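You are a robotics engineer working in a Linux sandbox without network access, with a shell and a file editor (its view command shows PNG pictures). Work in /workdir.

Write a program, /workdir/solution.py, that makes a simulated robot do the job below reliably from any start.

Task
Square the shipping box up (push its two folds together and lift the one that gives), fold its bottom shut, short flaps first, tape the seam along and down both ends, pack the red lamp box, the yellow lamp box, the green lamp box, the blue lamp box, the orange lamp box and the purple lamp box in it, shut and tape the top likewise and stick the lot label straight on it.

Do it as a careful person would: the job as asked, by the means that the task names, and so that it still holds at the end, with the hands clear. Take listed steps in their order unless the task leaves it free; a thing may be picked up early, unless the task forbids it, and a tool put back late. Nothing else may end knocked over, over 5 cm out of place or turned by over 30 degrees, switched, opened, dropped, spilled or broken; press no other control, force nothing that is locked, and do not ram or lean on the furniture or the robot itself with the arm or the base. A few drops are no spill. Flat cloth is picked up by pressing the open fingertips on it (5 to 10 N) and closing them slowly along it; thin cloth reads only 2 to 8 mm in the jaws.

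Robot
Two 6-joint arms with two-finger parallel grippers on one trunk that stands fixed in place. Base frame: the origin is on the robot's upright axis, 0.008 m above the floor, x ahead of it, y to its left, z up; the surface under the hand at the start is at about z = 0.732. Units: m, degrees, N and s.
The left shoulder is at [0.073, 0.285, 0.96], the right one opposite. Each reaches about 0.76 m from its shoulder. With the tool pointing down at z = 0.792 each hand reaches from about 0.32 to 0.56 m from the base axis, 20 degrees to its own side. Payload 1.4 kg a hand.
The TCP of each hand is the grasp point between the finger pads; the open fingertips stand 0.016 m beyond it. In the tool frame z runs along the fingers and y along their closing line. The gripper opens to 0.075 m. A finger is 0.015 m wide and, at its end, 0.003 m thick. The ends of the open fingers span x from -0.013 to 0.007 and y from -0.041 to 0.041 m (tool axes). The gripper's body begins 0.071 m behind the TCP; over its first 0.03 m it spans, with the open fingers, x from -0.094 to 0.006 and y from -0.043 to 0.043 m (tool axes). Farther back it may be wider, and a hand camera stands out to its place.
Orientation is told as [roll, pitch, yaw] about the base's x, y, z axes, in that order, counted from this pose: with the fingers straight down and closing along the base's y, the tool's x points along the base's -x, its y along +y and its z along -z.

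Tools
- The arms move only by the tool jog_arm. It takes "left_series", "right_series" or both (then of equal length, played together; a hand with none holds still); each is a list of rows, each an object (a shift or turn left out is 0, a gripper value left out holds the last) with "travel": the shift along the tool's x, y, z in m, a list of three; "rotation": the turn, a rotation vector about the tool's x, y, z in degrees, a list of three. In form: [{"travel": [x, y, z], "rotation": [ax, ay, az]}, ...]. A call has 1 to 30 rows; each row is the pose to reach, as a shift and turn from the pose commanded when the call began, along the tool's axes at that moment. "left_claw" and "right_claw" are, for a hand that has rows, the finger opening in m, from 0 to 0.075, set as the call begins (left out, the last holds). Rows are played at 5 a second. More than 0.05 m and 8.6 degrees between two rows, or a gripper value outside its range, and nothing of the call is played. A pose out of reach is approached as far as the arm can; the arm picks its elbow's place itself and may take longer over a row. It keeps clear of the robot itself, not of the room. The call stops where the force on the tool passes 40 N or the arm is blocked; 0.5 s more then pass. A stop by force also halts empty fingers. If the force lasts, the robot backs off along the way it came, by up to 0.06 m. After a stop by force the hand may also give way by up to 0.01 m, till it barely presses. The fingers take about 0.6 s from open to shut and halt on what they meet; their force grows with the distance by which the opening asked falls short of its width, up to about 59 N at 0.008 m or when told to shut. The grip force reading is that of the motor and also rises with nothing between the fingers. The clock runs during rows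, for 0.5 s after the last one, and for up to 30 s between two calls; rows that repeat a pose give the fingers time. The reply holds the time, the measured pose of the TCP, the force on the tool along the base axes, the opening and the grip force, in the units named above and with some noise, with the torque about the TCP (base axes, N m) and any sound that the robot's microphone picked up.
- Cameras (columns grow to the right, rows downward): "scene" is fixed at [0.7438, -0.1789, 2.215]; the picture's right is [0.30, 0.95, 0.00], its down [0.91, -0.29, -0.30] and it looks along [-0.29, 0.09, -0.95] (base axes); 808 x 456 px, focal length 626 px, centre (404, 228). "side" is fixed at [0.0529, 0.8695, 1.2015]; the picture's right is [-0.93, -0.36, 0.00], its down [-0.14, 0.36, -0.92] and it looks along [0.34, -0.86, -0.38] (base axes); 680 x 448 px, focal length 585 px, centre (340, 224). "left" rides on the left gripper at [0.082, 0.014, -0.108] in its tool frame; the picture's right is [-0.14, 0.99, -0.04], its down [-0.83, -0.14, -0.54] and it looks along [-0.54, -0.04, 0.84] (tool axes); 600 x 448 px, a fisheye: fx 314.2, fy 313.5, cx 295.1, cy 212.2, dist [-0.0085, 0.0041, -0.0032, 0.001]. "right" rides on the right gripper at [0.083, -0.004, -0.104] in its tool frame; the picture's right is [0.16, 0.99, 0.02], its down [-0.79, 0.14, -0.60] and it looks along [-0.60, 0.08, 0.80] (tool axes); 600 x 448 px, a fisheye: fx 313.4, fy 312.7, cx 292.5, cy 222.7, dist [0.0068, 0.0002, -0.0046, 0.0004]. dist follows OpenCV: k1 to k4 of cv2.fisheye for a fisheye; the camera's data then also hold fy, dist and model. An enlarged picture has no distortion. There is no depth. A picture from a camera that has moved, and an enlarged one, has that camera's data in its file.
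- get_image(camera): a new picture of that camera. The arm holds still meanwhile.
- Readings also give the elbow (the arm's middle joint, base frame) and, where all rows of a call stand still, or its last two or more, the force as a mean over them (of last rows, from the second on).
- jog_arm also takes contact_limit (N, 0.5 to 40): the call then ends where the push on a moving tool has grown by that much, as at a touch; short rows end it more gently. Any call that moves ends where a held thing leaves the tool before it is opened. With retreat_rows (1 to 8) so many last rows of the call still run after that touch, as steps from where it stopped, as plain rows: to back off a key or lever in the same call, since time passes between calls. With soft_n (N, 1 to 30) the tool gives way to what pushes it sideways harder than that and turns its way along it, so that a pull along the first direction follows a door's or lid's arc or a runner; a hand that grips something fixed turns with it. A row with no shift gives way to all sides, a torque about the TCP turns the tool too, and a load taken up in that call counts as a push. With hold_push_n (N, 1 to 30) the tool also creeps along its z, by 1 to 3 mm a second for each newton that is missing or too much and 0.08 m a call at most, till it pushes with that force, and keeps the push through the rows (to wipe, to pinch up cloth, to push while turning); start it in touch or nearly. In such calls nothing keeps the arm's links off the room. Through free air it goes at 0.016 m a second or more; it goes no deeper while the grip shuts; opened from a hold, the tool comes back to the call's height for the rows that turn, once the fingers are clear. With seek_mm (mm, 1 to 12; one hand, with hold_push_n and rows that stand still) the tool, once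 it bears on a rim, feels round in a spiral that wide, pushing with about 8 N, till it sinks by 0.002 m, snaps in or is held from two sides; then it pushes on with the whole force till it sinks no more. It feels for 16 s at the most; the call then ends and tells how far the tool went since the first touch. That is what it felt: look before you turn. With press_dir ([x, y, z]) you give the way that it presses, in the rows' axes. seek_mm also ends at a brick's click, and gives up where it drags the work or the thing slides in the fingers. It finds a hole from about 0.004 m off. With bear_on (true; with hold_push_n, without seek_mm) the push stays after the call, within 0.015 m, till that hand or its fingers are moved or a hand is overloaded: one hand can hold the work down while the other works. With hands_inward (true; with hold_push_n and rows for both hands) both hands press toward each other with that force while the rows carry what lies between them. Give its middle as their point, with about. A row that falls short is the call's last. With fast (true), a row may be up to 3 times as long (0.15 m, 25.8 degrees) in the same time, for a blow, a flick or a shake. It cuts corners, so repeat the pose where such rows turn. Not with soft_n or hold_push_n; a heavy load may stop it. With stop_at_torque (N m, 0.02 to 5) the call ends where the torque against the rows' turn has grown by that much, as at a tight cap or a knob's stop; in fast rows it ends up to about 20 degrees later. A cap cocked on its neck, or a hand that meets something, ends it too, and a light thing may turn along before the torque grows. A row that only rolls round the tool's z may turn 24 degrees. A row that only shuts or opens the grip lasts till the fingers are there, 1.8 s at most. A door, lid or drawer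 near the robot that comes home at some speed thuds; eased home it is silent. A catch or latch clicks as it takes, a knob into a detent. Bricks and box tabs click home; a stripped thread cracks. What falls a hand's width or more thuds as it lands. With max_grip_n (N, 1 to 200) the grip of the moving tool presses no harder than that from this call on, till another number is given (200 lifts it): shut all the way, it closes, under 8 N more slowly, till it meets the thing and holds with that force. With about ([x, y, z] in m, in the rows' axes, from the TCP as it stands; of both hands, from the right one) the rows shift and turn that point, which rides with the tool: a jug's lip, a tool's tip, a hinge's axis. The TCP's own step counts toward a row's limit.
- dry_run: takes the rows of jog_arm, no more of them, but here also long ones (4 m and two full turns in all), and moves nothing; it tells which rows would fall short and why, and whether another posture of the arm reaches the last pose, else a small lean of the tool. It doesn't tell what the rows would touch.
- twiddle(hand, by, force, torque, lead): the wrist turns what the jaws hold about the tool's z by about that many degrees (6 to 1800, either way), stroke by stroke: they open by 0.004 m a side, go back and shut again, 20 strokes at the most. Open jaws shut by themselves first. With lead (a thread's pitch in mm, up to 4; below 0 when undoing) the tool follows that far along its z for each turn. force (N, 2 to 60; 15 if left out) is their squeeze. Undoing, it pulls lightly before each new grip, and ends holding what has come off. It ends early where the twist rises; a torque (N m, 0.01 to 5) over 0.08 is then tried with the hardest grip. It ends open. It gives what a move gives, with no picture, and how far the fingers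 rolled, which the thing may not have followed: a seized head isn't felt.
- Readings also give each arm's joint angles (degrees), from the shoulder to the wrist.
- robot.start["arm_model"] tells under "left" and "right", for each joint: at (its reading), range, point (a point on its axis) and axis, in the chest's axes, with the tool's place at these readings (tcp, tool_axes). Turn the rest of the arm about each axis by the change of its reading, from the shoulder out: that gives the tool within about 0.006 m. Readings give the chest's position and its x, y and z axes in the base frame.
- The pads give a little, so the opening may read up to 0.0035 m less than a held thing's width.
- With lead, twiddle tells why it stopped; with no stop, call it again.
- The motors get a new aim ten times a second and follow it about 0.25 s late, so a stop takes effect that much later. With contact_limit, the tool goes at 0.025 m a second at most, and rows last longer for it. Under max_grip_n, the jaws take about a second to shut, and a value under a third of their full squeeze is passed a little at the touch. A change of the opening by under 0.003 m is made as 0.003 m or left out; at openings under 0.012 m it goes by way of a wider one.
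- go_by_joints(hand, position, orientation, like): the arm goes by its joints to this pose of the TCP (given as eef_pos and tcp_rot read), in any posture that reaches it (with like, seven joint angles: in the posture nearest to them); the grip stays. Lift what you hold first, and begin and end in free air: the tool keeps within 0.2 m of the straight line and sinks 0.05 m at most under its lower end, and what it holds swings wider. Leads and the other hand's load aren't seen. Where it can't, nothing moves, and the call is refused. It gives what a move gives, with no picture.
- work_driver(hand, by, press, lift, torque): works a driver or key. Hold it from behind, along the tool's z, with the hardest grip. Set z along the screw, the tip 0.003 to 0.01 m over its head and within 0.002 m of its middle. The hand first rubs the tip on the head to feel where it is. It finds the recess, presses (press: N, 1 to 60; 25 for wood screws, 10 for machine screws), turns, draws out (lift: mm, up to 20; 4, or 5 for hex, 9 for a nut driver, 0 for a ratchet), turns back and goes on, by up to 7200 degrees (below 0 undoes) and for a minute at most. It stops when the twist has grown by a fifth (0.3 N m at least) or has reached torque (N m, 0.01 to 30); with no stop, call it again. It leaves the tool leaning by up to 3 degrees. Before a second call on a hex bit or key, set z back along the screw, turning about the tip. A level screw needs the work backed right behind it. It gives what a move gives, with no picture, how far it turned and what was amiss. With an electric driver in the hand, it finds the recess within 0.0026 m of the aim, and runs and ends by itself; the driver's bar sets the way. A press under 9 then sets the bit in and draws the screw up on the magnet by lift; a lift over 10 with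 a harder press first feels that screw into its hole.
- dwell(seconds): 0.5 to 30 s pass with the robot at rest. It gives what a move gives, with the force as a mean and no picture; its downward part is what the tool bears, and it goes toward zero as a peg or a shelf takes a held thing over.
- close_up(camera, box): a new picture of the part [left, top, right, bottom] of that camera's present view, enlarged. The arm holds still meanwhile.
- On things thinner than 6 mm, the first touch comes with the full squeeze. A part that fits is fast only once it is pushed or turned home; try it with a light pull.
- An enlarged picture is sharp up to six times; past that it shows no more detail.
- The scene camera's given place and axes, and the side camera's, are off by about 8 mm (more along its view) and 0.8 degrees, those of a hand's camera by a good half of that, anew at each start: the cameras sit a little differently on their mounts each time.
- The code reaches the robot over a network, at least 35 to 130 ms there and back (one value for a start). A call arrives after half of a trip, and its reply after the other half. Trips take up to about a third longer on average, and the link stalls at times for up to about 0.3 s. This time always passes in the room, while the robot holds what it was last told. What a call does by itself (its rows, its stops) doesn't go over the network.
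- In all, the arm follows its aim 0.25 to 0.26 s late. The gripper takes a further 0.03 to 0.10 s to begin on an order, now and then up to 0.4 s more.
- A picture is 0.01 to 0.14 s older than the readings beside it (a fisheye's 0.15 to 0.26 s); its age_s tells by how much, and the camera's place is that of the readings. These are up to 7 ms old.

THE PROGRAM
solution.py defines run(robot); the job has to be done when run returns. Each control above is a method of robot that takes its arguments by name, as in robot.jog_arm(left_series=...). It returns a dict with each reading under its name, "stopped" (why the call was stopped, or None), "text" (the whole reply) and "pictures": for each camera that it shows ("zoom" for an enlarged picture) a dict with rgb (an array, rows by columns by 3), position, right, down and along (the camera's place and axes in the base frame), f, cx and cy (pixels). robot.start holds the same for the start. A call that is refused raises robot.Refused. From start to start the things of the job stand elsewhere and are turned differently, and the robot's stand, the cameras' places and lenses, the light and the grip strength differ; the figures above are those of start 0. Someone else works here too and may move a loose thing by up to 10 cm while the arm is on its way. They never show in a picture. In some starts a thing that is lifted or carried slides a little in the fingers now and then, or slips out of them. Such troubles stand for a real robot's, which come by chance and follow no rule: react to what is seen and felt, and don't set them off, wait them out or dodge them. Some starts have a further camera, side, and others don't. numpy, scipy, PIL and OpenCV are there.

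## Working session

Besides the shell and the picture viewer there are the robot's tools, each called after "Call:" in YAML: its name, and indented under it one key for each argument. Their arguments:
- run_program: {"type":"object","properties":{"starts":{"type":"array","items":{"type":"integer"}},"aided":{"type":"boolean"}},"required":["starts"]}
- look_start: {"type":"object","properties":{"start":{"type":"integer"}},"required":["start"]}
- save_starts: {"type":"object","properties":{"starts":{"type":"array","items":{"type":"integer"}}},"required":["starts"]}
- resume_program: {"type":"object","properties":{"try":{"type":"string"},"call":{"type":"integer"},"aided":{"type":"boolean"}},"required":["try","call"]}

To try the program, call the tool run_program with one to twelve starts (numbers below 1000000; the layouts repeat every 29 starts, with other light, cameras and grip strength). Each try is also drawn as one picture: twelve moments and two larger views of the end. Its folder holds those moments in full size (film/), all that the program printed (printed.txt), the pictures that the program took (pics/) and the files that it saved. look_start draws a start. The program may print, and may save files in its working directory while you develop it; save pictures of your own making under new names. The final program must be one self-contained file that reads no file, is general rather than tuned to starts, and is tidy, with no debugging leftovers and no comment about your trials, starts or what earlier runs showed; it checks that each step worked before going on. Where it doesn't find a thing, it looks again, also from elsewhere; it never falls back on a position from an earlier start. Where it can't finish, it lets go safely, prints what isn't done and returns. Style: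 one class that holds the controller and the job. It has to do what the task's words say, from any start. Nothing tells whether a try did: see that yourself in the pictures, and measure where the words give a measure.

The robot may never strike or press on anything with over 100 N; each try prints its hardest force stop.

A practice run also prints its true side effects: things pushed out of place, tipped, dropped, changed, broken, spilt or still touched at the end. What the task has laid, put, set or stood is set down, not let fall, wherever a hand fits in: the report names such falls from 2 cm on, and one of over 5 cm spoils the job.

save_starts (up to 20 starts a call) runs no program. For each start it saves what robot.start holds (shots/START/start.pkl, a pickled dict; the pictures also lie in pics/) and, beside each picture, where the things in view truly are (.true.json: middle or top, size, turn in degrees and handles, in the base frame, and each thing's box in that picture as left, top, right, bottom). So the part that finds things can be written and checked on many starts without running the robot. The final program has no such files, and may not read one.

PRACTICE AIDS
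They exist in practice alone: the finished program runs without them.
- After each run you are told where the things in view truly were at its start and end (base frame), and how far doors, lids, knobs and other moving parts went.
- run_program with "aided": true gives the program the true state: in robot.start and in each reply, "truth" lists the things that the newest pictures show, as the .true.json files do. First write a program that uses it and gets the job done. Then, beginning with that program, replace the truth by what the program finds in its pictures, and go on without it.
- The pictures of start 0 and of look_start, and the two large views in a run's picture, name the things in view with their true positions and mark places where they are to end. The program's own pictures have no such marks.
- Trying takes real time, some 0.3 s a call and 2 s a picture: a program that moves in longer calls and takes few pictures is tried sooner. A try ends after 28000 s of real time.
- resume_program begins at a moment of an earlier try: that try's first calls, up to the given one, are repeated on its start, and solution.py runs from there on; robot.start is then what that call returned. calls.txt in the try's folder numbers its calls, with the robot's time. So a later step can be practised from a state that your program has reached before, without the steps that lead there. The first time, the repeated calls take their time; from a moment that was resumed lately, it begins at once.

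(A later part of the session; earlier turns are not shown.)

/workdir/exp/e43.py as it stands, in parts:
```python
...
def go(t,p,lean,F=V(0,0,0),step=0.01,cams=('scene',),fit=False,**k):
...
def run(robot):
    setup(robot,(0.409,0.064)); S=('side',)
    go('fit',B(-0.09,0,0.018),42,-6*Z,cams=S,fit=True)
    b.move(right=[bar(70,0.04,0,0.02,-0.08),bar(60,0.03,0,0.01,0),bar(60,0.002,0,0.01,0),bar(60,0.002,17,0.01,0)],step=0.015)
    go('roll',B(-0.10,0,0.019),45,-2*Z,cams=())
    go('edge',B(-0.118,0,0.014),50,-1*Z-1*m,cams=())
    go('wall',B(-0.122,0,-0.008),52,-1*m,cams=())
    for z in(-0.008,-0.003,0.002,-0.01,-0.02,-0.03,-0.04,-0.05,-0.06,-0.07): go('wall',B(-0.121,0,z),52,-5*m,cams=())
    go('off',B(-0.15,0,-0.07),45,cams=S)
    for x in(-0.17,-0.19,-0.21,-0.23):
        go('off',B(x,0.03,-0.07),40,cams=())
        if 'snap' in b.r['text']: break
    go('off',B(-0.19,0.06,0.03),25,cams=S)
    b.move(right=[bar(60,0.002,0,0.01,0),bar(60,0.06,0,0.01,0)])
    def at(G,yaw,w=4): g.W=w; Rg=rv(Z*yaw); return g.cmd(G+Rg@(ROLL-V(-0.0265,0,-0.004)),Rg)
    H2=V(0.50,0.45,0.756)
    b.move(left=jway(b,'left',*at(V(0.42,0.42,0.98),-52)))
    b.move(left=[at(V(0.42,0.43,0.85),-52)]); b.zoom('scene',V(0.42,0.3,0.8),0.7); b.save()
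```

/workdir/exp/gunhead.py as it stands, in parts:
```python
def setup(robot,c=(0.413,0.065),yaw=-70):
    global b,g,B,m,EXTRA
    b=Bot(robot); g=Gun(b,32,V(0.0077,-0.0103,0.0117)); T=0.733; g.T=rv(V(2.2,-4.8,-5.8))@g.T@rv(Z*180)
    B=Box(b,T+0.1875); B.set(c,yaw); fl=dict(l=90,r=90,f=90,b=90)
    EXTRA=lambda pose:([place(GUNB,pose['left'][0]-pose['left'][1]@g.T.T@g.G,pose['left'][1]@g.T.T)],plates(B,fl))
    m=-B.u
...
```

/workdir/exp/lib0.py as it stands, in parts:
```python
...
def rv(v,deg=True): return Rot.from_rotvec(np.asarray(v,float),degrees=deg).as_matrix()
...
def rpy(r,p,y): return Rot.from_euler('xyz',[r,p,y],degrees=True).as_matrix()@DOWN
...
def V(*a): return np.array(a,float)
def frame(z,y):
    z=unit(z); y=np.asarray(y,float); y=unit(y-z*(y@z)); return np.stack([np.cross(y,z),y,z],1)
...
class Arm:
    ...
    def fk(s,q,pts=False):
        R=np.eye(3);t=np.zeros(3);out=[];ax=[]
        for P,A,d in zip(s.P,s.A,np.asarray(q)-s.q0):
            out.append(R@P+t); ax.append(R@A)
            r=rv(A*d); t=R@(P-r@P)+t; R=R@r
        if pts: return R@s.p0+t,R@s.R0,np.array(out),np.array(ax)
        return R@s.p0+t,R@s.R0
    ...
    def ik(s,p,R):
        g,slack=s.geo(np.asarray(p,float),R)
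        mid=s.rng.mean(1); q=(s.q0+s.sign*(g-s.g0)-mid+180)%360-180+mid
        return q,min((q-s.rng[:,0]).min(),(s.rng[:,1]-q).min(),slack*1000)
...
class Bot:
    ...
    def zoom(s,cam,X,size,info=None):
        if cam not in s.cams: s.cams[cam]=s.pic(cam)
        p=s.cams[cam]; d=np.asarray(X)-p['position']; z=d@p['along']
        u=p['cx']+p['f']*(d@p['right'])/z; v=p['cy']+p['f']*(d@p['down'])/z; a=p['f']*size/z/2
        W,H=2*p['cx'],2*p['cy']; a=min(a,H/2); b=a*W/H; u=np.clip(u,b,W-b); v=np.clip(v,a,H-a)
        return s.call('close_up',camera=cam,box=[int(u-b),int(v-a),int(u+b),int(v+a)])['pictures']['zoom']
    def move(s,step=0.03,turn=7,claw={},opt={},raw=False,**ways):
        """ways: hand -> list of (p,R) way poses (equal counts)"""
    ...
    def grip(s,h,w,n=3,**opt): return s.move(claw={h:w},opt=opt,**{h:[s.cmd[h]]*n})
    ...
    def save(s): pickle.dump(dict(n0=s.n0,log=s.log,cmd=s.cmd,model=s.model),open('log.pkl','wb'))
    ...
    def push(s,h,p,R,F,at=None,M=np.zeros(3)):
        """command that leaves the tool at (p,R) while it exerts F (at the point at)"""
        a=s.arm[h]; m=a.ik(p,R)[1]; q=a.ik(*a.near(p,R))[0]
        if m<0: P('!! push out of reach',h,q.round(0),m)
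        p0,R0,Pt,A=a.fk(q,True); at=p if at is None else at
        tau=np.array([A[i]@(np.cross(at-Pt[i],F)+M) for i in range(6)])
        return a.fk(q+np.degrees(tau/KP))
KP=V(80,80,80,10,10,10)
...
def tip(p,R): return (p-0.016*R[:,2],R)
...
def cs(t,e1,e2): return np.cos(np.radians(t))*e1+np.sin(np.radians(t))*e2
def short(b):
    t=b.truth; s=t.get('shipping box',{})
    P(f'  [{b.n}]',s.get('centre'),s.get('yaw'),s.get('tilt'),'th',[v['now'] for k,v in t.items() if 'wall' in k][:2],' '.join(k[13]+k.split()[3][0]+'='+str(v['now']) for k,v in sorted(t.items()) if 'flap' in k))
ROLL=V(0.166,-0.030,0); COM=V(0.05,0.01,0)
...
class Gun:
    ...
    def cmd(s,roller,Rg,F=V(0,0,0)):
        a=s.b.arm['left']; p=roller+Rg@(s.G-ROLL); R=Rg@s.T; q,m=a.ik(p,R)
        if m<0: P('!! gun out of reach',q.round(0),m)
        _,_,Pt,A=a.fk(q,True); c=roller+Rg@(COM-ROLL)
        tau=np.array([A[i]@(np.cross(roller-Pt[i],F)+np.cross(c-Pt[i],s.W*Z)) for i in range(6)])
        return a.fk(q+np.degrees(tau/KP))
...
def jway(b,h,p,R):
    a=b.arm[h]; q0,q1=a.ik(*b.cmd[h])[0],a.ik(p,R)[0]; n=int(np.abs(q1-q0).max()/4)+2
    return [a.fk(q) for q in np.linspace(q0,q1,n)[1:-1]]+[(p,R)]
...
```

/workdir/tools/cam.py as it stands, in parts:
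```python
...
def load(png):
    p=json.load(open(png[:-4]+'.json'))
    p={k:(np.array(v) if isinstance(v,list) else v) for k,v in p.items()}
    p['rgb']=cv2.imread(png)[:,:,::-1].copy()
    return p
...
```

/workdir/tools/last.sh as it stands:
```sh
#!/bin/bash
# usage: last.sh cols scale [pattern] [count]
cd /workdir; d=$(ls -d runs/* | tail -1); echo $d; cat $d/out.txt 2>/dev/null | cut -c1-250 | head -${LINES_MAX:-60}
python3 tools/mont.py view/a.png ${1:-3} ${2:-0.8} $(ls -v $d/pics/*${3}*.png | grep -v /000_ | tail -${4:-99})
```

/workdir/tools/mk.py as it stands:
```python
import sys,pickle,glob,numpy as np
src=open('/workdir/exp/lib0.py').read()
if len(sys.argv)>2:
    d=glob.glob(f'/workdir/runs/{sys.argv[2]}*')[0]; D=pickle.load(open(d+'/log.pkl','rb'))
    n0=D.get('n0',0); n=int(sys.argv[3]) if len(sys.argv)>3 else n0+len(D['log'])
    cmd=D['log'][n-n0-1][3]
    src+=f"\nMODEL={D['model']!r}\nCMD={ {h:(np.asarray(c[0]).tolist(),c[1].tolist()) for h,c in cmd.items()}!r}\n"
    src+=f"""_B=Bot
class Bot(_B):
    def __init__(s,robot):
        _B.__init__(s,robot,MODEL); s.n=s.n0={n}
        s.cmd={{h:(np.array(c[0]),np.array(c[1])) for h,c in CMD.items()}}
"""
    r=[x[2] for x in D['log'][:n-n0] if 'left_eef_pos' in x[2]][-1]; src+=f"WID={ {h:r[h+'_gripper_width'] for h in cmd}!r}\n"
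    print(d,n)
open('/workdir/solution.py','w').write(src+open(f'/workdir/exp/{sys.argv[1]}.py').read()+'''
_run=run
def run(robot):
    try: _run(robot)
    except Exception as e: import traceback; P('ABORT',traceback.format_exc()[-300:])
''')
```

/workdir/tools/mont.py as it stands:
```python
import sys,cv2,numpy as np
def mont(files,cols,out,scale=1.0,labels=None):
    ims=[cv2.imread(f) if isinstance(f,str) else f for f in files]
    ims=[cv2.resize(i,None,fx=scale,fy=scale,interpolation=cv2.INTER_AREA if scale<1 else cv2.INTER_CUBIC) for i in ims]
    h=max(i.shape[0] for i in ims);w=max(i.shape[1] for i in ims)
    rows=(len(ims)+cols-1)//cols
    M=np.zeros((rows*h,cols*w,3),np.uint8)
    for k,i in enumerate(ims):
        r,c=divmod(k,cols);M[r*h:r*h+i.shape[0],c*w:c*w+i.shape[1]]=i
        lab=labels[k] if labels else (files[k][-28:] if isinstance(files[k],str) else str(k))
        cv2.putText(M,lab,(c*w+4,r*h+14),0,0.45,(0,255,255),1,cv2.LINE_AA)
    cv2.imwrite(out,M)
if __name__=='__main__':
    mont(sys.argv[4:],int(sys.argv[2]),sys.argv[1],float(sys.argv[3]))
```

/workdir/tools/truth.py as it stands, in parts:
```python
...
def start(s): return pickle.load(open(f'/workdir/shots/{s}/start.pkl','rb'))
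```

View /workdir/view/a.png

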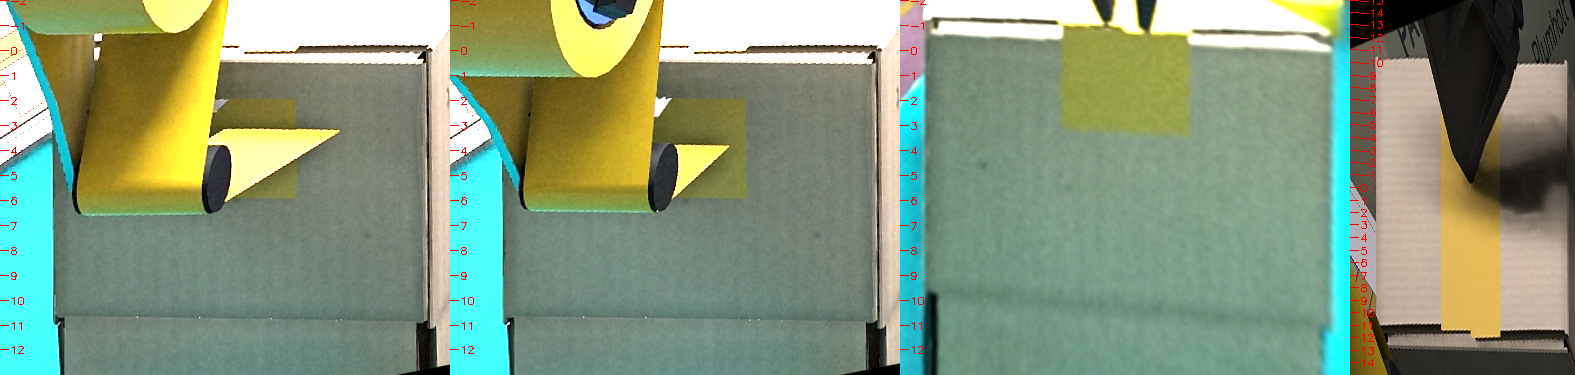

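```bash
cd /workdir && python3 - <<'E'
s=open('exp/e43.py').read()
s=s.replace("for z in(-0.008,-0.003,0.002,-0.01,-0.02,-0.03,-0.04,-0.05,-0.06,-0.07): go('wall',B(-0.121,0,z),52,-5*m,cams=())","for z in(-0.008,-0.02,-0.035,-0.05): go('wall',B(-0.117,0,z),52,-8*m,cams=())")
s=s.replace("go('off',B(-0.15,0,-0.07),45,cams=S)","go('off',B(-0.14,0,-0.05),45,cams=S); go('tilt',B(-0.14,0,-0.06),30,cams=S); go('tilt',B(-0.14,0,-0.075),15,cams=S)")
open('exp/e43.py','w').write(s)
E
python3 tools/mk.py e43 061 145
```

```text
/workdir/runs/061_start3 145
```

Call:
resume_program:
  try: "061_start3"
  call: 145
  aided: true

```text
start 3: the program ran to its end; ended at 280 s after 26 calls; force stops 0; side effects: sc gun is still touched; picture: runs/066_start3/film.png
truly, at the start (base frame, m): shipping box middle [0.472, 0.069, 0.735], turned -88.0 degrees; red lamp box middle [0.316, -0.224, 0.777], turned 42.0 degrees; shipping box inside top [0.423, 0.068, 0.811], turned -88.0 degrees; yellow lamp box middle [0.383, -0.257, 0.777], turned -160.0 degrees; green lamp box middle [0.384, -0.418, 0.777], turned -133.0 degrees; blue lamp box middle [0.371, -0.509, 0.777], turned 38.0 degrees; orange lamp box middle [0.493, -0.281, 0.777], turned 177.0 degrees; purple lamp box middle [0.378, -0.332, 0.777], turned -2.0 degrees; lot label middle [0.499, 0.501, 0.808], turned -67.0 degrees; shipping box front bottom flap middle [0.379, 0.066, 0.735], turned to 0.0 degrees (shut 90.0, open 0.0); shipping box back bottom flap middle [0.383, -0.083, 0.744], turned to 0.0 degrees (shut 90.0, open 0.0); shipping box left bottom flap middle [0.382, 0.102, 0.741], turned to 0.0 degrees (shut 90.0, open 0.0); shipping box back wall middle [0.477, -0.081, 0.744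], turned to 178.0 degrees (shut 90.0, open 0.0); shipping box left wall middle [0.471, 0.104, 0.741], turned to 2.0 degrees (shut 90.0, open 0.0); shipping box back top flap middle [0.57, -0.078, 0.744], turned to 0.0 degrees (shut 90.0, open 0.0); shipping box left top flap middle [0.561, 0.107, 0.741], turned to 0.0 degrees (shut 90.0, open 0.0)
truly, at the end (base frame, m): shipping box middle [0.34, 0.038, 0.864], turned -70.0 degrees; red lamp box middle [0.316, -0.224, 0.777], turned 42.0 degrees; shipping box inside top [0.412, 0.065, 0.914], turned -70.0 degrees; yellow lamp box middle [0.383, -0.257, 0.777], turned -160.0 degrees; green lamp box middle [0.384, -0.418, 0.777], turned -133.0 degrees; blue lamp box middle [0.371, -0.509, 0.777], turned 38.0 degrees; orange lamp box middle [0.493, -0.281, 0.777], turned 177.0 degrees; purple lamp box middle [0.378, -0.332, 0.777], turned -2.0 degrees; lot label middle [0.499, 0.501, 0.808], turned -67.0 degrees; blue tape gun middle [0.464, 0.383, 0.853], turned -58.0 degrees; shipping box front bottom flap middle [0.376, 0.051, 0.92], turned to 90.3 degrees (shut 90.0, open 0.0); shipping box back bottom flap middle [0.451, 0.072, 0.92], turned to 90.3 degrees (shut 90.0, open 0.0); shipping box right bottom flap middle [0.44, -0.007, 0.916], turned to 90.0 degrees (shut 90.0, open 0.0); shipping box left bottom flap middle [0.387, 0.131, 0.916], turned to 90.0 degrees (shut 90.0, open 0.0); shipping box back wall middle [0.487, 0.085, 0.864], turned to 92.4 degrees (shut 90.0, open 0.0); shipping box right wall middle [0.452, -0.043, 0.864], turned to 87.6 degrees (shut 90.0, open 0.0)
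truly, parts that move: shipping box front bottom flap turns from 90 (shut) to 0 (open) degrees: 0 at the start, 0 to 90.3 on the way, 90.3 at the end; shipping box back bottom flap turns from 90 (shut) to 0 (open) degrees: 0 at the start, 0 to 90.3 on the way, 90.3 at the end; shipping box left bottom flap turns from 90 (shut) to 0 (open) degrees: 0 at the start, 0 to 90 on the way, 90 at the end; shipping box back wall turns from 90 (shut) to 0 (open) degrees: 178 at the start, 92.4 to 178 on the way, 92.4 at the end; shipping box left wall turns from 90 (shut) to 0 (open) degrees: 2 at the start, 2 to 87.6 on the way, 87.6 at the end; shipping box back top flap turns from 90 (shut) to 0 (open) degrees: 0 at the start, 0 to 0 on the way, 0 at the end; shipping box left top flap turns from 90 (shut) to 0 (open) degrees: 0 at the start, 0 to 0 on the way, 0 at the end; shipping box right bottom flap turns from 90 (shut) to 0 (open) degrees: 90 at the start, 90 to 90 on the way, 90 at the end
```

```bash
cd /workdir && tools/last.sh 3 0.8 zoom 5 | grep -v '^  \['
```

```text
runs/066_start3
148 fit roller [-0.0919 -0.0031  0.0144] true [-0.0969  0.0125  0.0209] [2.9 1.3 0.8] F [3.  0.7 5. ] []
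150 roll roller [-0.1012  0.0063  0.0234] true [-0.1035  0.0061  0.0204] [ 1.   0.8 -0.1] F [ 1.6 -2.2 -4.3] []
151 edge roller [-0.118  -0.0041  0.0084] true [-0.1221 -0.0033  0.0029] [-1.   1.8 -1.2] F [ 0.6  0.7 -2.6] []
152 wall roller [-0.1193 -0.0035 -0.0059] true [-0.1245 -0.0035 -0.0127] [-0.   2.  -1.8] F [-0.  -0.1 -3.1] []
153 wall roller [-0.1114 -0.004  -0.0004] true [-0.1213 -0.0054 -0.0107] [ 1.1  2.8 -4. ] F [-6.6  1.4 -3.6] ['heard: rip']
154 wall roller [-0.1121  0.0009 -0.0092] true [-0.1224  0.0002 -0.019 ] [ 2.2  3.2 -3.9] F [-8.8 -0.7 -4. ] ['heard: rip']
155 wall roller [-0.1123  0.0021 -0.0232] true [-0.1233  0.0015 -0.0336] [ 2.1  3.5 -3.8] F [-6.2  1.3 -1.7] ['heard: rip']
156 wall roller [-0.1125  0.0031 -0.0377] true [-0.1232  0.0026 -0.0486] [ 3.1  3.5 -4.5] F [-6.   0.7 -2.8] []
158 off roller [-0.1423 -0.0001 -0.0522] true [-0.1518  0.0006 -0.06  ] [ 0.1  3.1 -2. ] F [-1.3  2.2 -3.2] []
160 tilt roller [-0.1442 -0.0031 -0.0642] true [-0.152  -0.003  -0.0698] [-0.9  2.  -2.5] F [-1.1 -1.1 -6.4] []
162 tilt roller [-0.1618  0.0234 -0.0575] true [-0.1709  0.0163 -0.0628] [1.  2.4 2.1] F [-7.9 -1.4 -0.2] []
163 off roller [-0.1734  0.0316 -0.0707] true [-0.1853  0.0283 -0.0789] [ 0.1  3.7 -4.9] F [ 0.5 -0.7 -2.3] []
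164 off roller [-0.192   0.0304 -0.0726] true [-0.2039  0.0279 -0.0814] [ 0.1  3.3 -5. ] F [ 1.5 -0.2 -3.5] ['heard: snap']
166 off roller [-0.1913  0.059   0.0275] true [-0.2055  0.056   0.0228] [-1.9  2.1 -3.4] F [-0.9 -1.  -5.2] []
```

View /workdir/view/a.png

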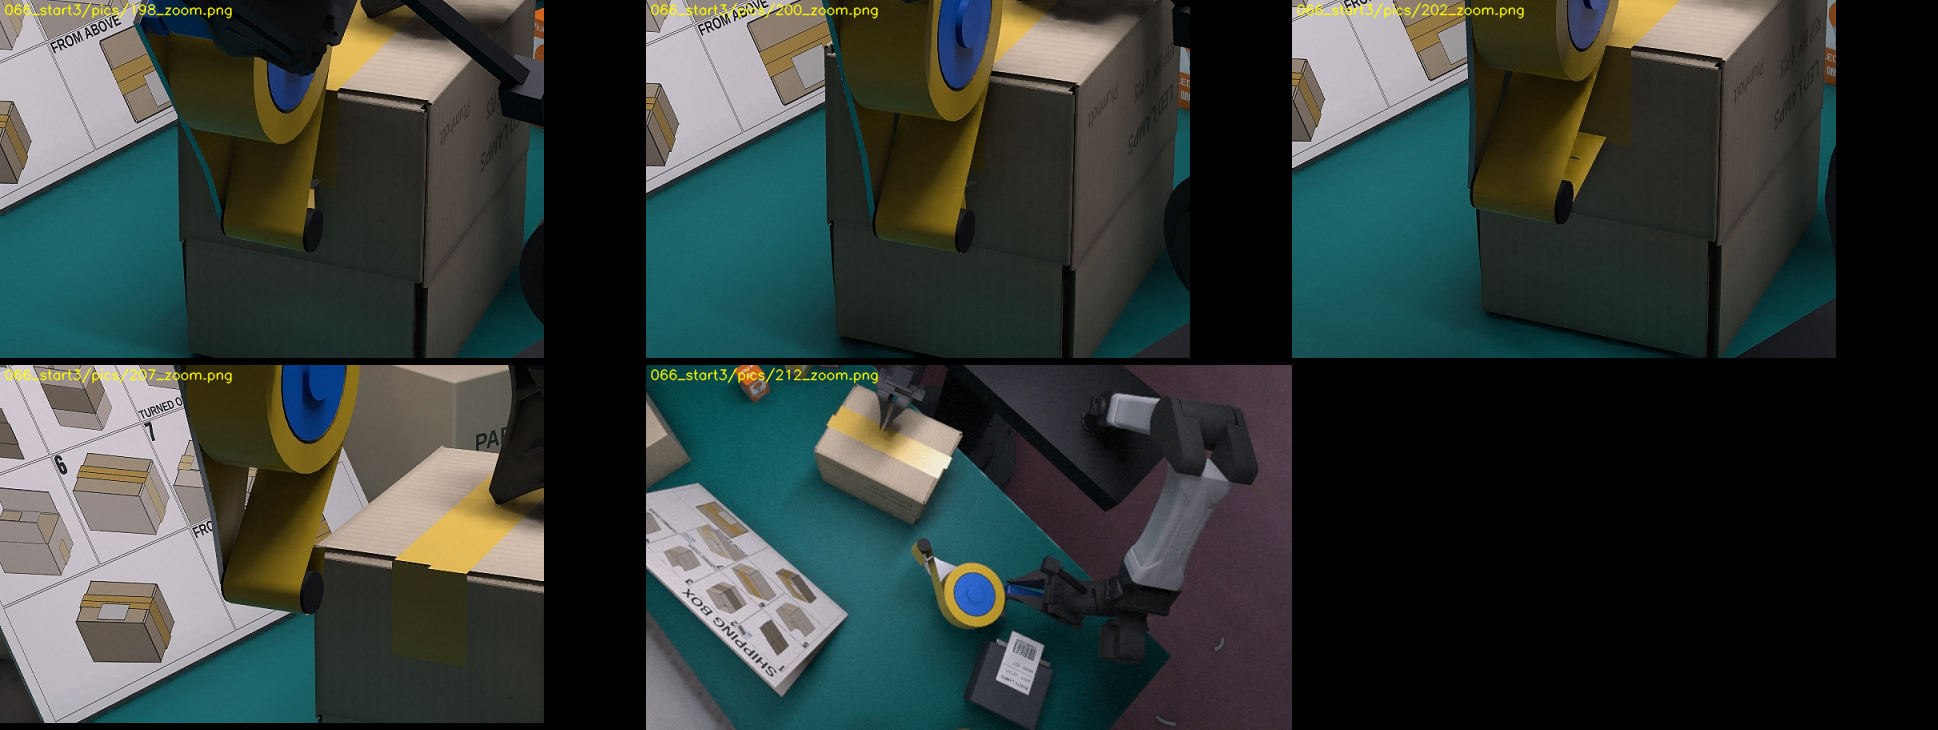

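```bash
cd /workdir; cat > /tmp/scan7.py <<'E'
import sys; sys.path[:0]=['/workdir/tools','/workdir/exp']
from lib0 import *; import truth as T
S=T.start(3); A={h:Arm(S['arm_model'][h]) for h in('left','right')}
def path(x0,yaw0,x1,yaw1):
    for t,lift in[(0,0),(0.0,0.02),(.25,0.03),(.5,0.03),(.75,0.01),(1,-0.05)]:
        u=cs(yaw0+(yaw1-yaw0)*t,X,Y); yield V(x0+(x1-x0)*t,0.04-0.02*t,0.733+0.131+lift),u,90*t
for h,sg in(('left',1),('right',-1)):
  for cam in(1,-1):
    for k in(25,35,45,55):
      o=[]
      for dl in(0,10,20):
        for x0 in(0.42,0.48):
            w=(99,0,0)
            for c,u,ph in path(x0,-75,0.45,-88):
                d=cs(ph+dl,np.cross(Z,u),-Z); z=cs(k,sg*u,d); R=frame(z,np.cross(u,d))
                if cam*(R[:,0]@(sg*u))<0: R=R@rv(Z*180)
                q,m=A[h].ik(*tip(c-sg*0.114*u,R)); j=np.argmin(np.minimum(q-A[h].rng[:,0],A[h].rng[:,1]-q))+1
                w=min(w,(round(m),j,ph))
            o.append('%4d J%d@%2d'%w)
      print(h,'cam in' if cam>0 else 'cam out',k,*o)
E
python3 /tmp/scan7.py
```

```text
left cam in 25  -31 J4@ 0  -16 J4@ 0  -20 J4@ 0   -5 J4@ 0   -8 J4@ 0    5 J4@ 0
left cam in 35  -40 J4@ 0  -22 J4@ 0  -27 J4@ 0  -10 J4@ 0  -11 J4@ 0    3 J4@ 0
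left cam in 45  -48 J4@ 0  -29 J4@ 0  -33 J4@ 0  -14 J4@ 0  -14 J4@ 0    2 J4@ 0
left cam in 55  -54 J4@ 0  -33 J4@ 0  -37 J4@ 0  -17 J4@ 0  -13 J4@ 0    3 J4@ 0
left cam out 25  -53 J4@ 0  -32 J4@ 0  -40 J4@ 0  -20 J4@ 0  -23 J4@ 0   -5 J4@ 0
left cam out 35  -56 J4@ 0  -35 J4@ 0  -42 J4@ 0  -21 J4@ 0  -20 J4@ 0   -3 J4@ 0
left cam out 45  -55 J4@ 0  -35 J4@ 0  -37 J4@ 0  -19 J4@ 0  -12 J4@ 0    2 J4@ 0
left cam out 55  -49 J4@ 0  -33 J4@ 0  -28 J4@ 0  -14 J4@ 0    0 J4@ 0    9 J4@ 0
right cam in 25    4 J4@ 0   13 J5@ 0   14 J5@ 0   14 J5@ 0   15 J5@ 0   14 J5@ 0
right cam in 35   -2 J4@ 0   10 J4@ 0   15 J4@ 0   24 J5@ 0   24 J6@90   24 J6@90
right cam in 45   -8 J4@ 0    4 J4@ 0    9 J4@ 0   20 J4@ 0   22 J6@90   22 J6@90
right cam in 55  -14 J4@ 0   -2 J4@ 0    3 J4@ 0   15 J4@ 0   20 J6@90   20 J6@90
right cam out 25  -13 J4@ 0   -1 J4@ 0    6 J4@ 0   17 J5@ 0   19 J5@ 0   17 J5@ 0
right cam out 35  -18 J4@ 0   -6 J4@ 0    0 J4@ 0   12 J4@ 0   20 J4@ 0   26 J6@ 0
right cam out 45  -23 J4@ 0  -10 J4@ 0   -4 J4@ 0    8 J4@ 0   17 J4@ 0   21 J4@90
right cam out 55  -26 J4@ 0  -13 J4@ 0   -6 J4@ 0    5 J4@ 0   15 J4@90   15 J4@90
```

```bash
cd /workdir && sed -i 's/for dl in(0,10,20)/for dl in(25,35,45)/; s/path(x0,-75,0.45,-88)/path(x0,-80,0.44,-88)/' /tmp/scan7.py && python3 /tmp/scan7.py
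```

```text
left cam in 25    9 J4@ 0   20 J4@ 0   20 J4@90   20 J4@90    8 J4@90    8 J4@90
left cam in 35    7 J4@ 0   18 J4@ 0   15 J4@90   15 J4@90    3 J4@90    3 J4@90
left cam in 45    5 J4@ 0   17 J4@ 0   10 J4@90   10 J4@90   -4 J4@90   -4 J4@90
left cam in 55    5 J4@ 0   17 J4@ 0    5 J4@90    5 J4@90  -11 J4@90  -11 J4@90
left cam out 25   -3 J4@ 0   10 J4@ 0   11 J3@ 0   13 J4@90   -3 J4@90   -3 J4@90
left cam out 35   -1 J4@ 0   12 J4@ 0    7 J4@90    7 J4@90  -11 J4@90  -11 J4@90
left cam out 45    5 J3@ 0   15 J4@ 0    1 J4@90    1 J4@90  -24 J4@90  -24 J4@90
left cam out 55    7 J3@ 0   13 J4@90   -6 J4@90   -6 J4@90  -29 J4@90  -29 J4@90
right cam in 25   20 J5@ 0   19 J5@ 0   19 J4@90   19 J4@90    6 J4@90    6 J4@90
right cam in 35   24 J6@90   24 J6@90   13 J4@90   13 J4@90   -1 J4@90   -1 J4@90
right cam in 45   22 J4@90   22 J4@90    7 J4@90    7 J4@90   -9 J4@90   -9 J4@90
right cam in 55   16 J4@90   16 J4@90    0 J4@90    0 J4@90  -21 J4@90  -21 J4@90
right cam out 25   21 J5@90   21 J5@90   11 J4@90   11 J4@90   -8 J4@90   -8 J4@90
right cam out 35   21 J4@90   21 J4@90    3 J4@90    3 J4@90  -25 J4@90  -25 J4@90
right cam out 45   15 J4@90   15 J4@90   -6 J4@90   -6 J4@90  -27 J4@90  -27 J4@90
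right cam out 55    8 J4@90    8 J4@90  -20 J4@90  -20 J4@90  -38 J4@90  -38 J4@90
```

```bash
cd /workdir && cat exp/gunhead.py > exp/e44.py && cat >> exp/e44.py <<'E'
def run(robot):
    setup(robot,(0.412,0.065)); T=0.733
    global EXTRA; EXTRA=lambda pose:([],[])
    g.T=Gun(b,32,0).T@rv(Z*180); g.G=V(-0.0265,0,-0.004)
    def at(G,yaw,w=4): g.W=w; Rg=rv(Z*yaw); return g.cmd(G+Rg@(ROLL-g.G),Rg)
    H2=V(0.40,0.42,0.756)
    b.move(left=[at(H2+0.06*Z,-45),at(H2+0.005*Z,-45),at(H2,-45,0)],step=0.015); b.grip('left',0.05); b.move(left=at(H2+0.1*Z,-45,0))
    def look(): b.zoom('side',V(0.44,0.05,0.87),0.45); short(b); b.save()
    def hold(x,y,yaw,lift,ph,F,out=0,k=33):
        u=cs(yaw,X,Y); a=np.cross(Z,u); c=V(x,y,T+0.131+lift)-0.03*cs(ph,a,-Z); d=cs(ph+33,a,-Z); o={}
        for h,sg in(('left',1),('right',-1)):
            R=frame(cs(k,sg*u,d),np.cross(u,d))
            if R[:,0]@(sg*u)<0: R=R@rv(Z*180)
            p=c-sg*(0.114+out)*u; o[h]=b.push(h,p-R@V(0.005,0,0.016),R,sg*F*u,p)
        return o
    def play(W,**k): b.move(left=[w['left'] for w in W],right=[w['right'] for w in W],**k)
    o=hold(0.412,0.065,-70,0.06,0,0,0.06)
    b.move(left=jway(b,'left',*o['left']),claw={'left':0.06}); p,R=b.cmd['right']; b.move(right=(p+0.15*B.u+0.03*Z,R)); b.move(right=jway(b,'right',*o['right']),claw={'right':0.06})
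    play([hold(0.412,0.065,-70,0,0,0,0.03),hold(0.412,0.065,-70,0,0,0),hold(0.412,0.065,-70,0,0,7)],step=0.012); look()
    play([hold(0.412,0.065,-70,0.03,0,7),hold(0.42,0.065,-75,0.035,25,7),hold(0.43,0.065,-80,0.03,50,7)],step=0.012,turn=5); look()
    play([hold(0.44,0.065,-85,0.0,75,7),hold(0.44,0.065,-88,-0.03,90,7)],step=0.012,turn=5); look()
    play([hold(0.44,0.065,-88,-0.056,90,7),hold(0.44,0.065,-88,-0.054,90,0),hold(0.44,0.065,-88,-0.054,90,0,0.02),hold(0.44,0.065,-88,0.03,80,0,0.03)],step=0.012,turn=5); look()
E
python3 tools/mk.py e44 066 && python3 tools/dry.py 3 | head -30
```

```text
/workdir/runs/066_start3 171
1 arms 290 lamps 216 margin 22 60 box 999 999 [-40.  40. 122.  15.  58.  96.] [ 53.  13. 104.   7. 118.  18.]
2 arms 302 lamps 216 margin 22 60 box 999 999 [-40.  40. 122.  15.  58.  96.] [ 53.  13. 104.   7. 118.  18.]
3 arms 293 lamps 216 margin 22 60 box 999 999 [-40.  23. 119.  35.  58.  96.] [ 53.  13. 104.   7. 118.  18.]
4 arms 176 lamps 216 margin 4 60 box 999 999 [-24.  -5. 171. -39.  30.  85.] [ 53.  13. 104.   7. 118.  18.]
5 arms 199 lamps 170 margin 4 61 box 999 999 [-24.  -5. 171. -39.  30.  85.] [ 31.  -1. 114.   7. 100.   6.]
6 arms 290 lamps 54 margin 4 18 box 999 999 [-24.  -5. 171. -39.  30.  85.] [  1.  34. 108.  10.  20.  58.]
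7 arms 203 lamps 40 margin 1 18 box 999 999 [ -4.  31. 171. -87.  44.  99.] [ 11.  41. 120. -25.  22.  76.]
9 arms 201 lamps 53 margin 2 20 box 999 999 [ -8.  17. 128.  28.  31.  91.] [12. 36. 98. 39. 31. 90.]
11 arms 197 lamps 61 margin 3 15 box 999 999 [-7. 57. 80. 85. 35. 81.] [ 12.  56.  78.  67.  27. 103.]
13 arms 197 lamps 17 margin 2 15 box 999 999 [-13.  46.  83.  86.  38.  74.] [ 6. 44. 84. 69. 32. 97.]
```

Call:
resume_program:
  try: "066_start3"
  call: 171
  aided: true

```text
start 3: the program ran to its end; ended at 309 s after 15 calls; force stops 0; side effects: none; picture: runs/067_start3/film.png
truly, at the start (base frame, m): shipping box middle [0.472, 0.069, 0.735], turned -88.0 degrees; red lamp box middle [0.316, -0.224, 0.777], turned 42.0 degrees; shipping box inside top [0.423, 0.068, 0.811], turned -88.0 degrees; yellow lamp box middle [0.383, -0.257, 0.777], turned -160.0 degrees; green lamp box middle [0.384, -0.418, 0.777], turned -133.0 degrees; blue lamp box middle [0.371, -0.509, 0.777], turned 38.0 degrees; orange lamp box middle [0.493, -0.281, 0.777], turned 177.0 degrees; purple lamp box middle [0.378, -0.332, 0.777], turned -2.0 degrees; lot label middle [0.499, 0.501, 0.808], turned -67.0 degrees; shipping box front bottom flap middle [0.379, 0.066, 0.735], turned to 0.0 degrees (shut 90.0, open 0.0); shipping box back bottom flap middle [0.383, -0.083, 0.744], turned to 0.0 degrees (shut 90.0, open 0.0); shipping box left bottom flap middle [0.382, 0.102, 0.741], turned to 0.0 degrees (shut 90.0, open 0.0); shipping box back wall middle [0.477, -0.081, 0.744], turned to 178.0 degrees (shut 90.0, open 0.0); shipping box left wall middle [0.471, 0.104, 0.741], turned to 2.0 degrees (shut 90.0, open 0.0); shipping box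 back top flap middle [0.57, -0.078, 0.744], turned to 0.0 degrees (shut 90.0, open 0.0); shipping box left top flap middle [0.561, 0.107, 0.741], turned to 0.0 degrees (shut 90.0, open 0.0)
truly, at the end (base frame, m): shipping box middle [0.29, 0.065, 0.864], turned -81.0 degrees; red lamp box middle [0.316, -0.224, 0.777], turned 42.0 degrees; shipping box inside top [0.366, 0.076, 0.914], turned -81.0 degrees; yellow lamp box middle [0.383, -0.257, 0.777], turned -160.0 degrees; green lamp box middle [0.384, -0.418, 0.777], turned -133.0 degrees; blue lamp box middle [0.371, -0.509, 0.777], turned 38.0 degrees; orange lamp box middle [0.493, -0.281, 0.777], turned 177.0 degrees; purple lamp box middle [0.378, -0.332, 0.777], turned -2.0 degrees; lot label middle [0.499, 0.501, 0.808], turned -67.0 degrees; shipping box left wall middle [0.35, 0.184, 0.864], turned to 87.6 degrees (shut 90.0, open 0.0); shipping box right wall middle [0.383, -0.037, 0.864], turned to 87.6 degrees (shut 90.0, open 0.0); shipping box left bottom flap middle [0.354, 0.146, 0.916], turned to 90.0 degrees (shut 90.0, open 0.0); shipping box right bottom flap middle [0.379, 0.001, 0.916], turned to 90.0 degrees (shut 90.0, open 0.0); shipping box back bottom flap middle [0.405, 0.076, 0.92], turned to 90.2 degrees (shut 90.0, open 0.0); shipping box back wall middle [0.443, 0.082, 0.864], turned to 92.4 degrees (shut 90.0, open 0.0); shipping box left top flap middle [0.35, 0.185, 0.774], turned to -1.1 degrees (shut 90.0, open 0.0)
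truly, parts that move: shipping box front bottom flap turns from 90 (shut) to 0 (open) degrees: 0 at the start, 0 to 90.3 on the way, 90.3 at the end; shipping box back bottom flap turns from 90 (shut) to 0 (open) degrees: 0 at the start, 0 to 90.3 on the way, 90.2 at the end; shipping box left bottom flap turns from 90 (shut) to 0 (open) degrees: 0 at the start, 0 to 90 on the way, 90 at the end; shipping box back wall turns from 90 (shut) to 0 (open) degrees: 178 at the start, 92.4 to 178 on the way, 92.4 at the end; shipping box left wall turns from 90 (shut) to 0 (open) degrees: 2 at the start, 2 to 87.6 on the way, 87.6 at the end; shipping box back top flap turns from 90 (shut) to 0 (open) degrees: 0 at the start, 0 to 0 on the way, 0 at the end; shipping box left top flap turns from 90 (shut) to 0 (open) degrees: 0 at the start, -1.1 to 0.2 on the way, -1.1 at the end; shipping box right bottom flap turns from 90 (shut) to 0 (open) degrees: 90 at the start, 90 to 90 on the way, 90 at the end
```

```bash
cd /workdir && tools/last.sh 3 0.8 zoom 5
```

```text
runs/067_start3
!! push out of reach left [-14.  33. 173. -87.  38.  94.] -2.1096058313475936
!! push out of reach left [ -5.  32. 172. -87.  46.  99.] -8.495663715069597
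!! push out of reach left [ -5.  32. 172. -87.  46.  99.] -8.495663715069597
  [180] [0.336, 0.045, 0.865] -71.0 90 th [87.6, 87.6] fb=90.3 lb=90.0 lt=0.2 rb=90.0 rt=-0.0
  [182] [0.298, 0.038, 0.864] -71.0 90 th [87.6, 87.6] bb=90.3 fb=90.3 lb=90.0 rb=90.0
  [184] [0.319, 0.043, 0.864] -73.0 90 th [87.6, 87.6] bb=90.3 lb=90.0 rb=90.0 rt=0.0
  [186] [0.29, 0.065, 0.864] -81.0 90 th [87.6, 87.6] bb=90.2 lb=90.0 lt=-1.1 rb=90.0
```

View /workdir/view/a.png

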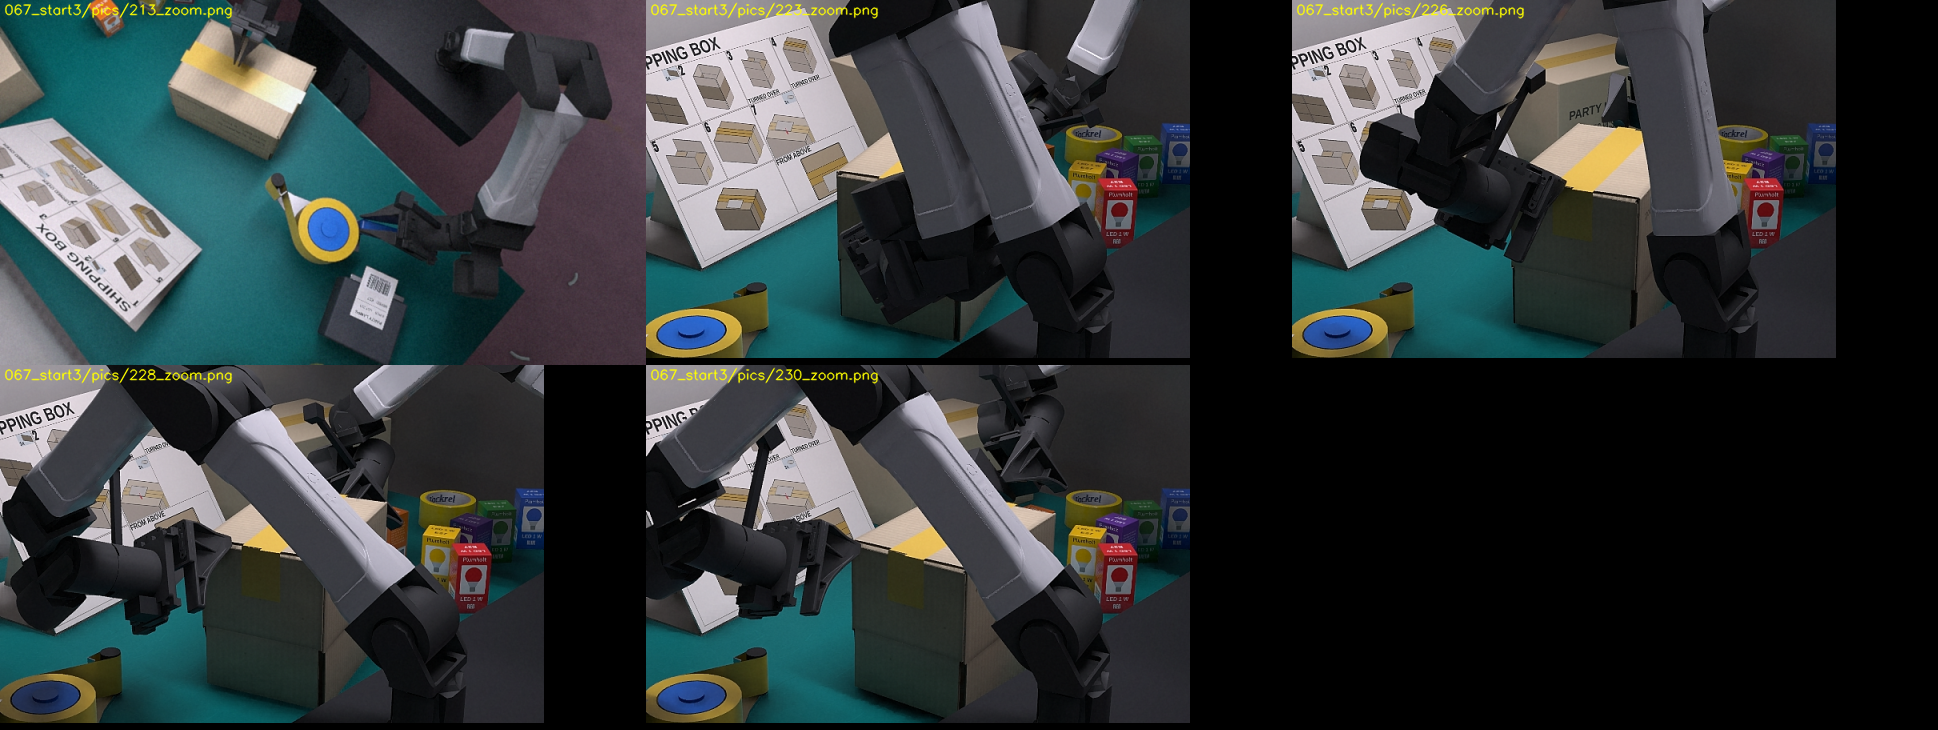

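```bash
cd /workdir && python3 - <<'E'
import sys; sys.path[:0]=['/workdir/tools','/workdir/exp']
from lib0 import *
D=pickle.load(open('runs/067_start3/log.pkl','rb')); u=cs(-70,X,Y); M=np.array([u,np.cross(Z,u),Z]); c=V(0.412,0.065,0.9205)
for i,(n,k,r,cmd) in enumerate(D['log']):
    if 'left_eef_pos' in r and i>5:
        for h in cmd:
            R=rpy(*r[h+'_tcp_rot']); p=V(*r[h+'_eef_pos'])+R@V(.005,0,.016); C=cmd[h][0]+cmd[h][1]@V(.005,0,.016)
            print(D['n0']+i+1,h[0],M@(p-c),'cmd',M@(C-c),'y',(M@R[:,1]).round(2),'F',(M@r[h+'_ft_force']).round(1),r[h+'_joint angles'],r['stopped'])
E
```

```text
178 l [-0.1124 -0.0382 -0.0611] cmd [-0.1068 -0.0376 -0.0503] y [-0.06 -0.59 -0.8 ] F [-3.2  0.2  1.9] [-4.9, 31.3, 0.0, 171.2, -82.3, 43.5, 98.1] None
178 r [ 0.1041 -0.0363 -0.056 ] cmd [ 0.096  -0.0417 -0.0534] y [-0.    0.55  0.83] F [ 3.  -1.6 -0.1] [10.4, 41.4, 0.0, 119.7, -25.4, 23.2, 76.3] None
181 l [-0.1028  0.0108  0.0039] cmd [-0.1004  0.0102  0.0038] y [-0.2  -0.97 -0.12] F [ 0.7 -3.1  1.2] [-8.6, 17.2, 0.0, 127.1, 29.2, 30.6, 89.4] None
181 r [ 0.1008 -0.0265  0.0028] cmd [ 0.0974 -0.0265  0.0038] y [0.14 0.98 0.13] F [-1.7 -4.3  1.1] [11.8, 35.5, 0.0, 98.7, 38.2, 30.7, 90.0] None
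183 l [-0.0896  0.0606 -0.0125] cmd [-0.0855  0.0559 -0.0509] y [-0.26 -0.75  0.61] F [-6.8 -4.  11.8] [-8.0, 54.9, 0.0, 78.5, 93.7, 30.8, 79.3] None
183 r [ 0.1098 -0.0053 -0.0487] cmd [ 0.1017 -0.0078 -0.0491] y [ 0.23  0.81 -0.53] F [ 0.9 -3.6  0.9] [10.6, 55.9, 0.0, 78.5, 66.5, 26.0, 102.6] None
185 l [-0.1288  0.0671  0.0014] cmd [-0.129   0.0658  0.003 ] y [-0.28 -0.87  0.4 ] F [ 0.3  0.6 -1.4] [-13.0, 46.8, 0.0, 81.8, 87.9, 38.4, 73.9] None
185 r [ 0.1454 -0.0221 -0.0012] cmd [ 0.145  -0.0231  0.0031] y [ 0.28  0.87 -0.4 ] F [ 0.1  1.4 -1.2] [5.8, 44.6, 0.0, 83.9, 69.2, 31.3, 96.9] None
```

```bash
cd /workdir; cat > /tmp/scan7.py <<'E'
import sys; sys.path[:0]=['/workdir/tools','/workdir/exp']
from lib0 import *; import truth as T
S=T.start(3); A={h:Arm(S['arm_model'][h]) for h in('left','right')}
def marg(h,sg,c,yaw,dl,k,F=11):
    u=cs(yaw,X,Y); d=cs(dl,np.cross(Z,u),-Z); z=cs(k,sg*u,d); R=frame(z,np.cross(u,d))
    if R[:,0]@(sg*u)<0: R=R@rv(Z*180)
    p=c-sg*0.114*u; a=A[h]; q,m=a.ik(*tip(p,R)); _,_,Pt,Ax=a.fk(q,True)
    q2=q+np.degrees(np.cross(Ax,p-Pt)@(sg*F*u)/KP); g=np.minimum(np.minimum(q,q2)-a.rng[:,0],a.rng[:,1]-np.maximum(q,q2))
    return '%3d J%d'%(min(m,g.min()),g.argmin()+1)
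for name,c,yaw,ds in[('start',V(.42,.04,.864),-72,(25,35,45,55)),('start',V(.48,.02,.864),-72,(25,35,45,55)),('start',V(.46,.02,.864),-90,(15,25,35,45)),('end',V(.42,.04,.83),-88,(95,105,115,125)),('end',V(.42,.04,.83),-78,(95,105,115,125))]:
  for k in(20,30,45):
    print(name,c,yaw,k,*['%d: %s %s |'%(d,marg('left',1,c,yaw,d,k),marg('right',-1,c,yaw,d,k)) for d in ds])
E
python3 /tmp/scan7.py
```

```text
start [0.42  0.04  0.864] -72 20 25:  -7 J4   7 J5 | 35:   2 J4   9 J5 | 45:   9 J6  11 J5 | 55:   5 J6  13 J5 |
start [0.42  0.04  0.864] -72 30 25:  -9 J4  14 J5 | 35:   5 J4  16 J5 | 45:  11 J6  18 J5 | 55:   8 J6  20 J5 |
start [0.42  0.04  0.864] -72 45 25:  -9 J4  28 J5 | 35:   6 J3  29 J5 | 45:   9 J6  30 J5 | 55:   6 J6  32 J5 |
start [0.48  0.02  0.864] -72 20 25:   3 J4   6 J5 | 35:  10 J6   8 J5 | 45:   5 J6  11 J5 | 55:   1 J6  13 J5 |
start [0.48  0.02  0.864] -72 30 25:   3 J4  12 J5 | 35:  12 J6  14 J5 | 45:   8 J6  17 J5 | 55:   4 J6  19 J5 |
start [0.48  0.02  0.864] -72 45 25:   5 J4  24 J5 | 35:  11 J6  26 J5 | 45:   7 J6  28 J5 | 55:   4 J6  30 J5 |
start [0.46  0.02  0.864] -90 20 15:  13 J5  16 J4 | 25:  13 J5  19 J5 | 35:  14 J5  19 J5 | 45:  14 J5  18 J5 |
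start [0.46  0.02  0.864] -90 30 15:  15 J4  12 J4 | 25:  22 J5  24 J6 | 35:  22 J5  23 J6 | 45:  23 J5  22 J6 |
start [0.46  0.02  0.864] -90 45 15:   7 J4   6 J4 | 25:  25 J4  22 J4 | 35:  27 J6  22 J6 | 45:  26 J6  20 J6 |
end [0.42 0.04 0.83] -88 20 95:  17 J5  15 J6 | 105:  18 J5  16 J5 | 115:  18 J5  15 J5 | 125:  16 J4  14 J5 |
end [0.42 0.04 0.83] -88 30 95:  25 J5  17 J6 | 105:  25 J5  18 J6 | 115:  25 J4  18 J6 | 125:  14 J4  19 J6 |
end [0.42 0.04 0.83] -88 45 95:  28 J6  16 J6 | 105:  28 J6  17 J6 | 115:  22 J4  18 J6 | 125:   9 J4  12 J4 |
end [0.42 0.04 0.83] -78 20 95:  12 J6  17 J5 | 105:  11 J6  18 J4 | 115:  12 J6   7 J4 | 125:  13 J6  -3 J4 |
end [0.42 0.04 0.83] -78 30 95:  14 J6  25 J5 | 105:  15 J6  20 J4 | 115:  15 J6   7 J4 | 125:  16 J6  -5 J4 |
end [0.42 0.04 0.83] -78 45 95:  13 J6  31 J6 | 105:  14 J6  19 J4 | 115:  15 J6   4 J4 | 125:  16 J6 -13 J4 |
```

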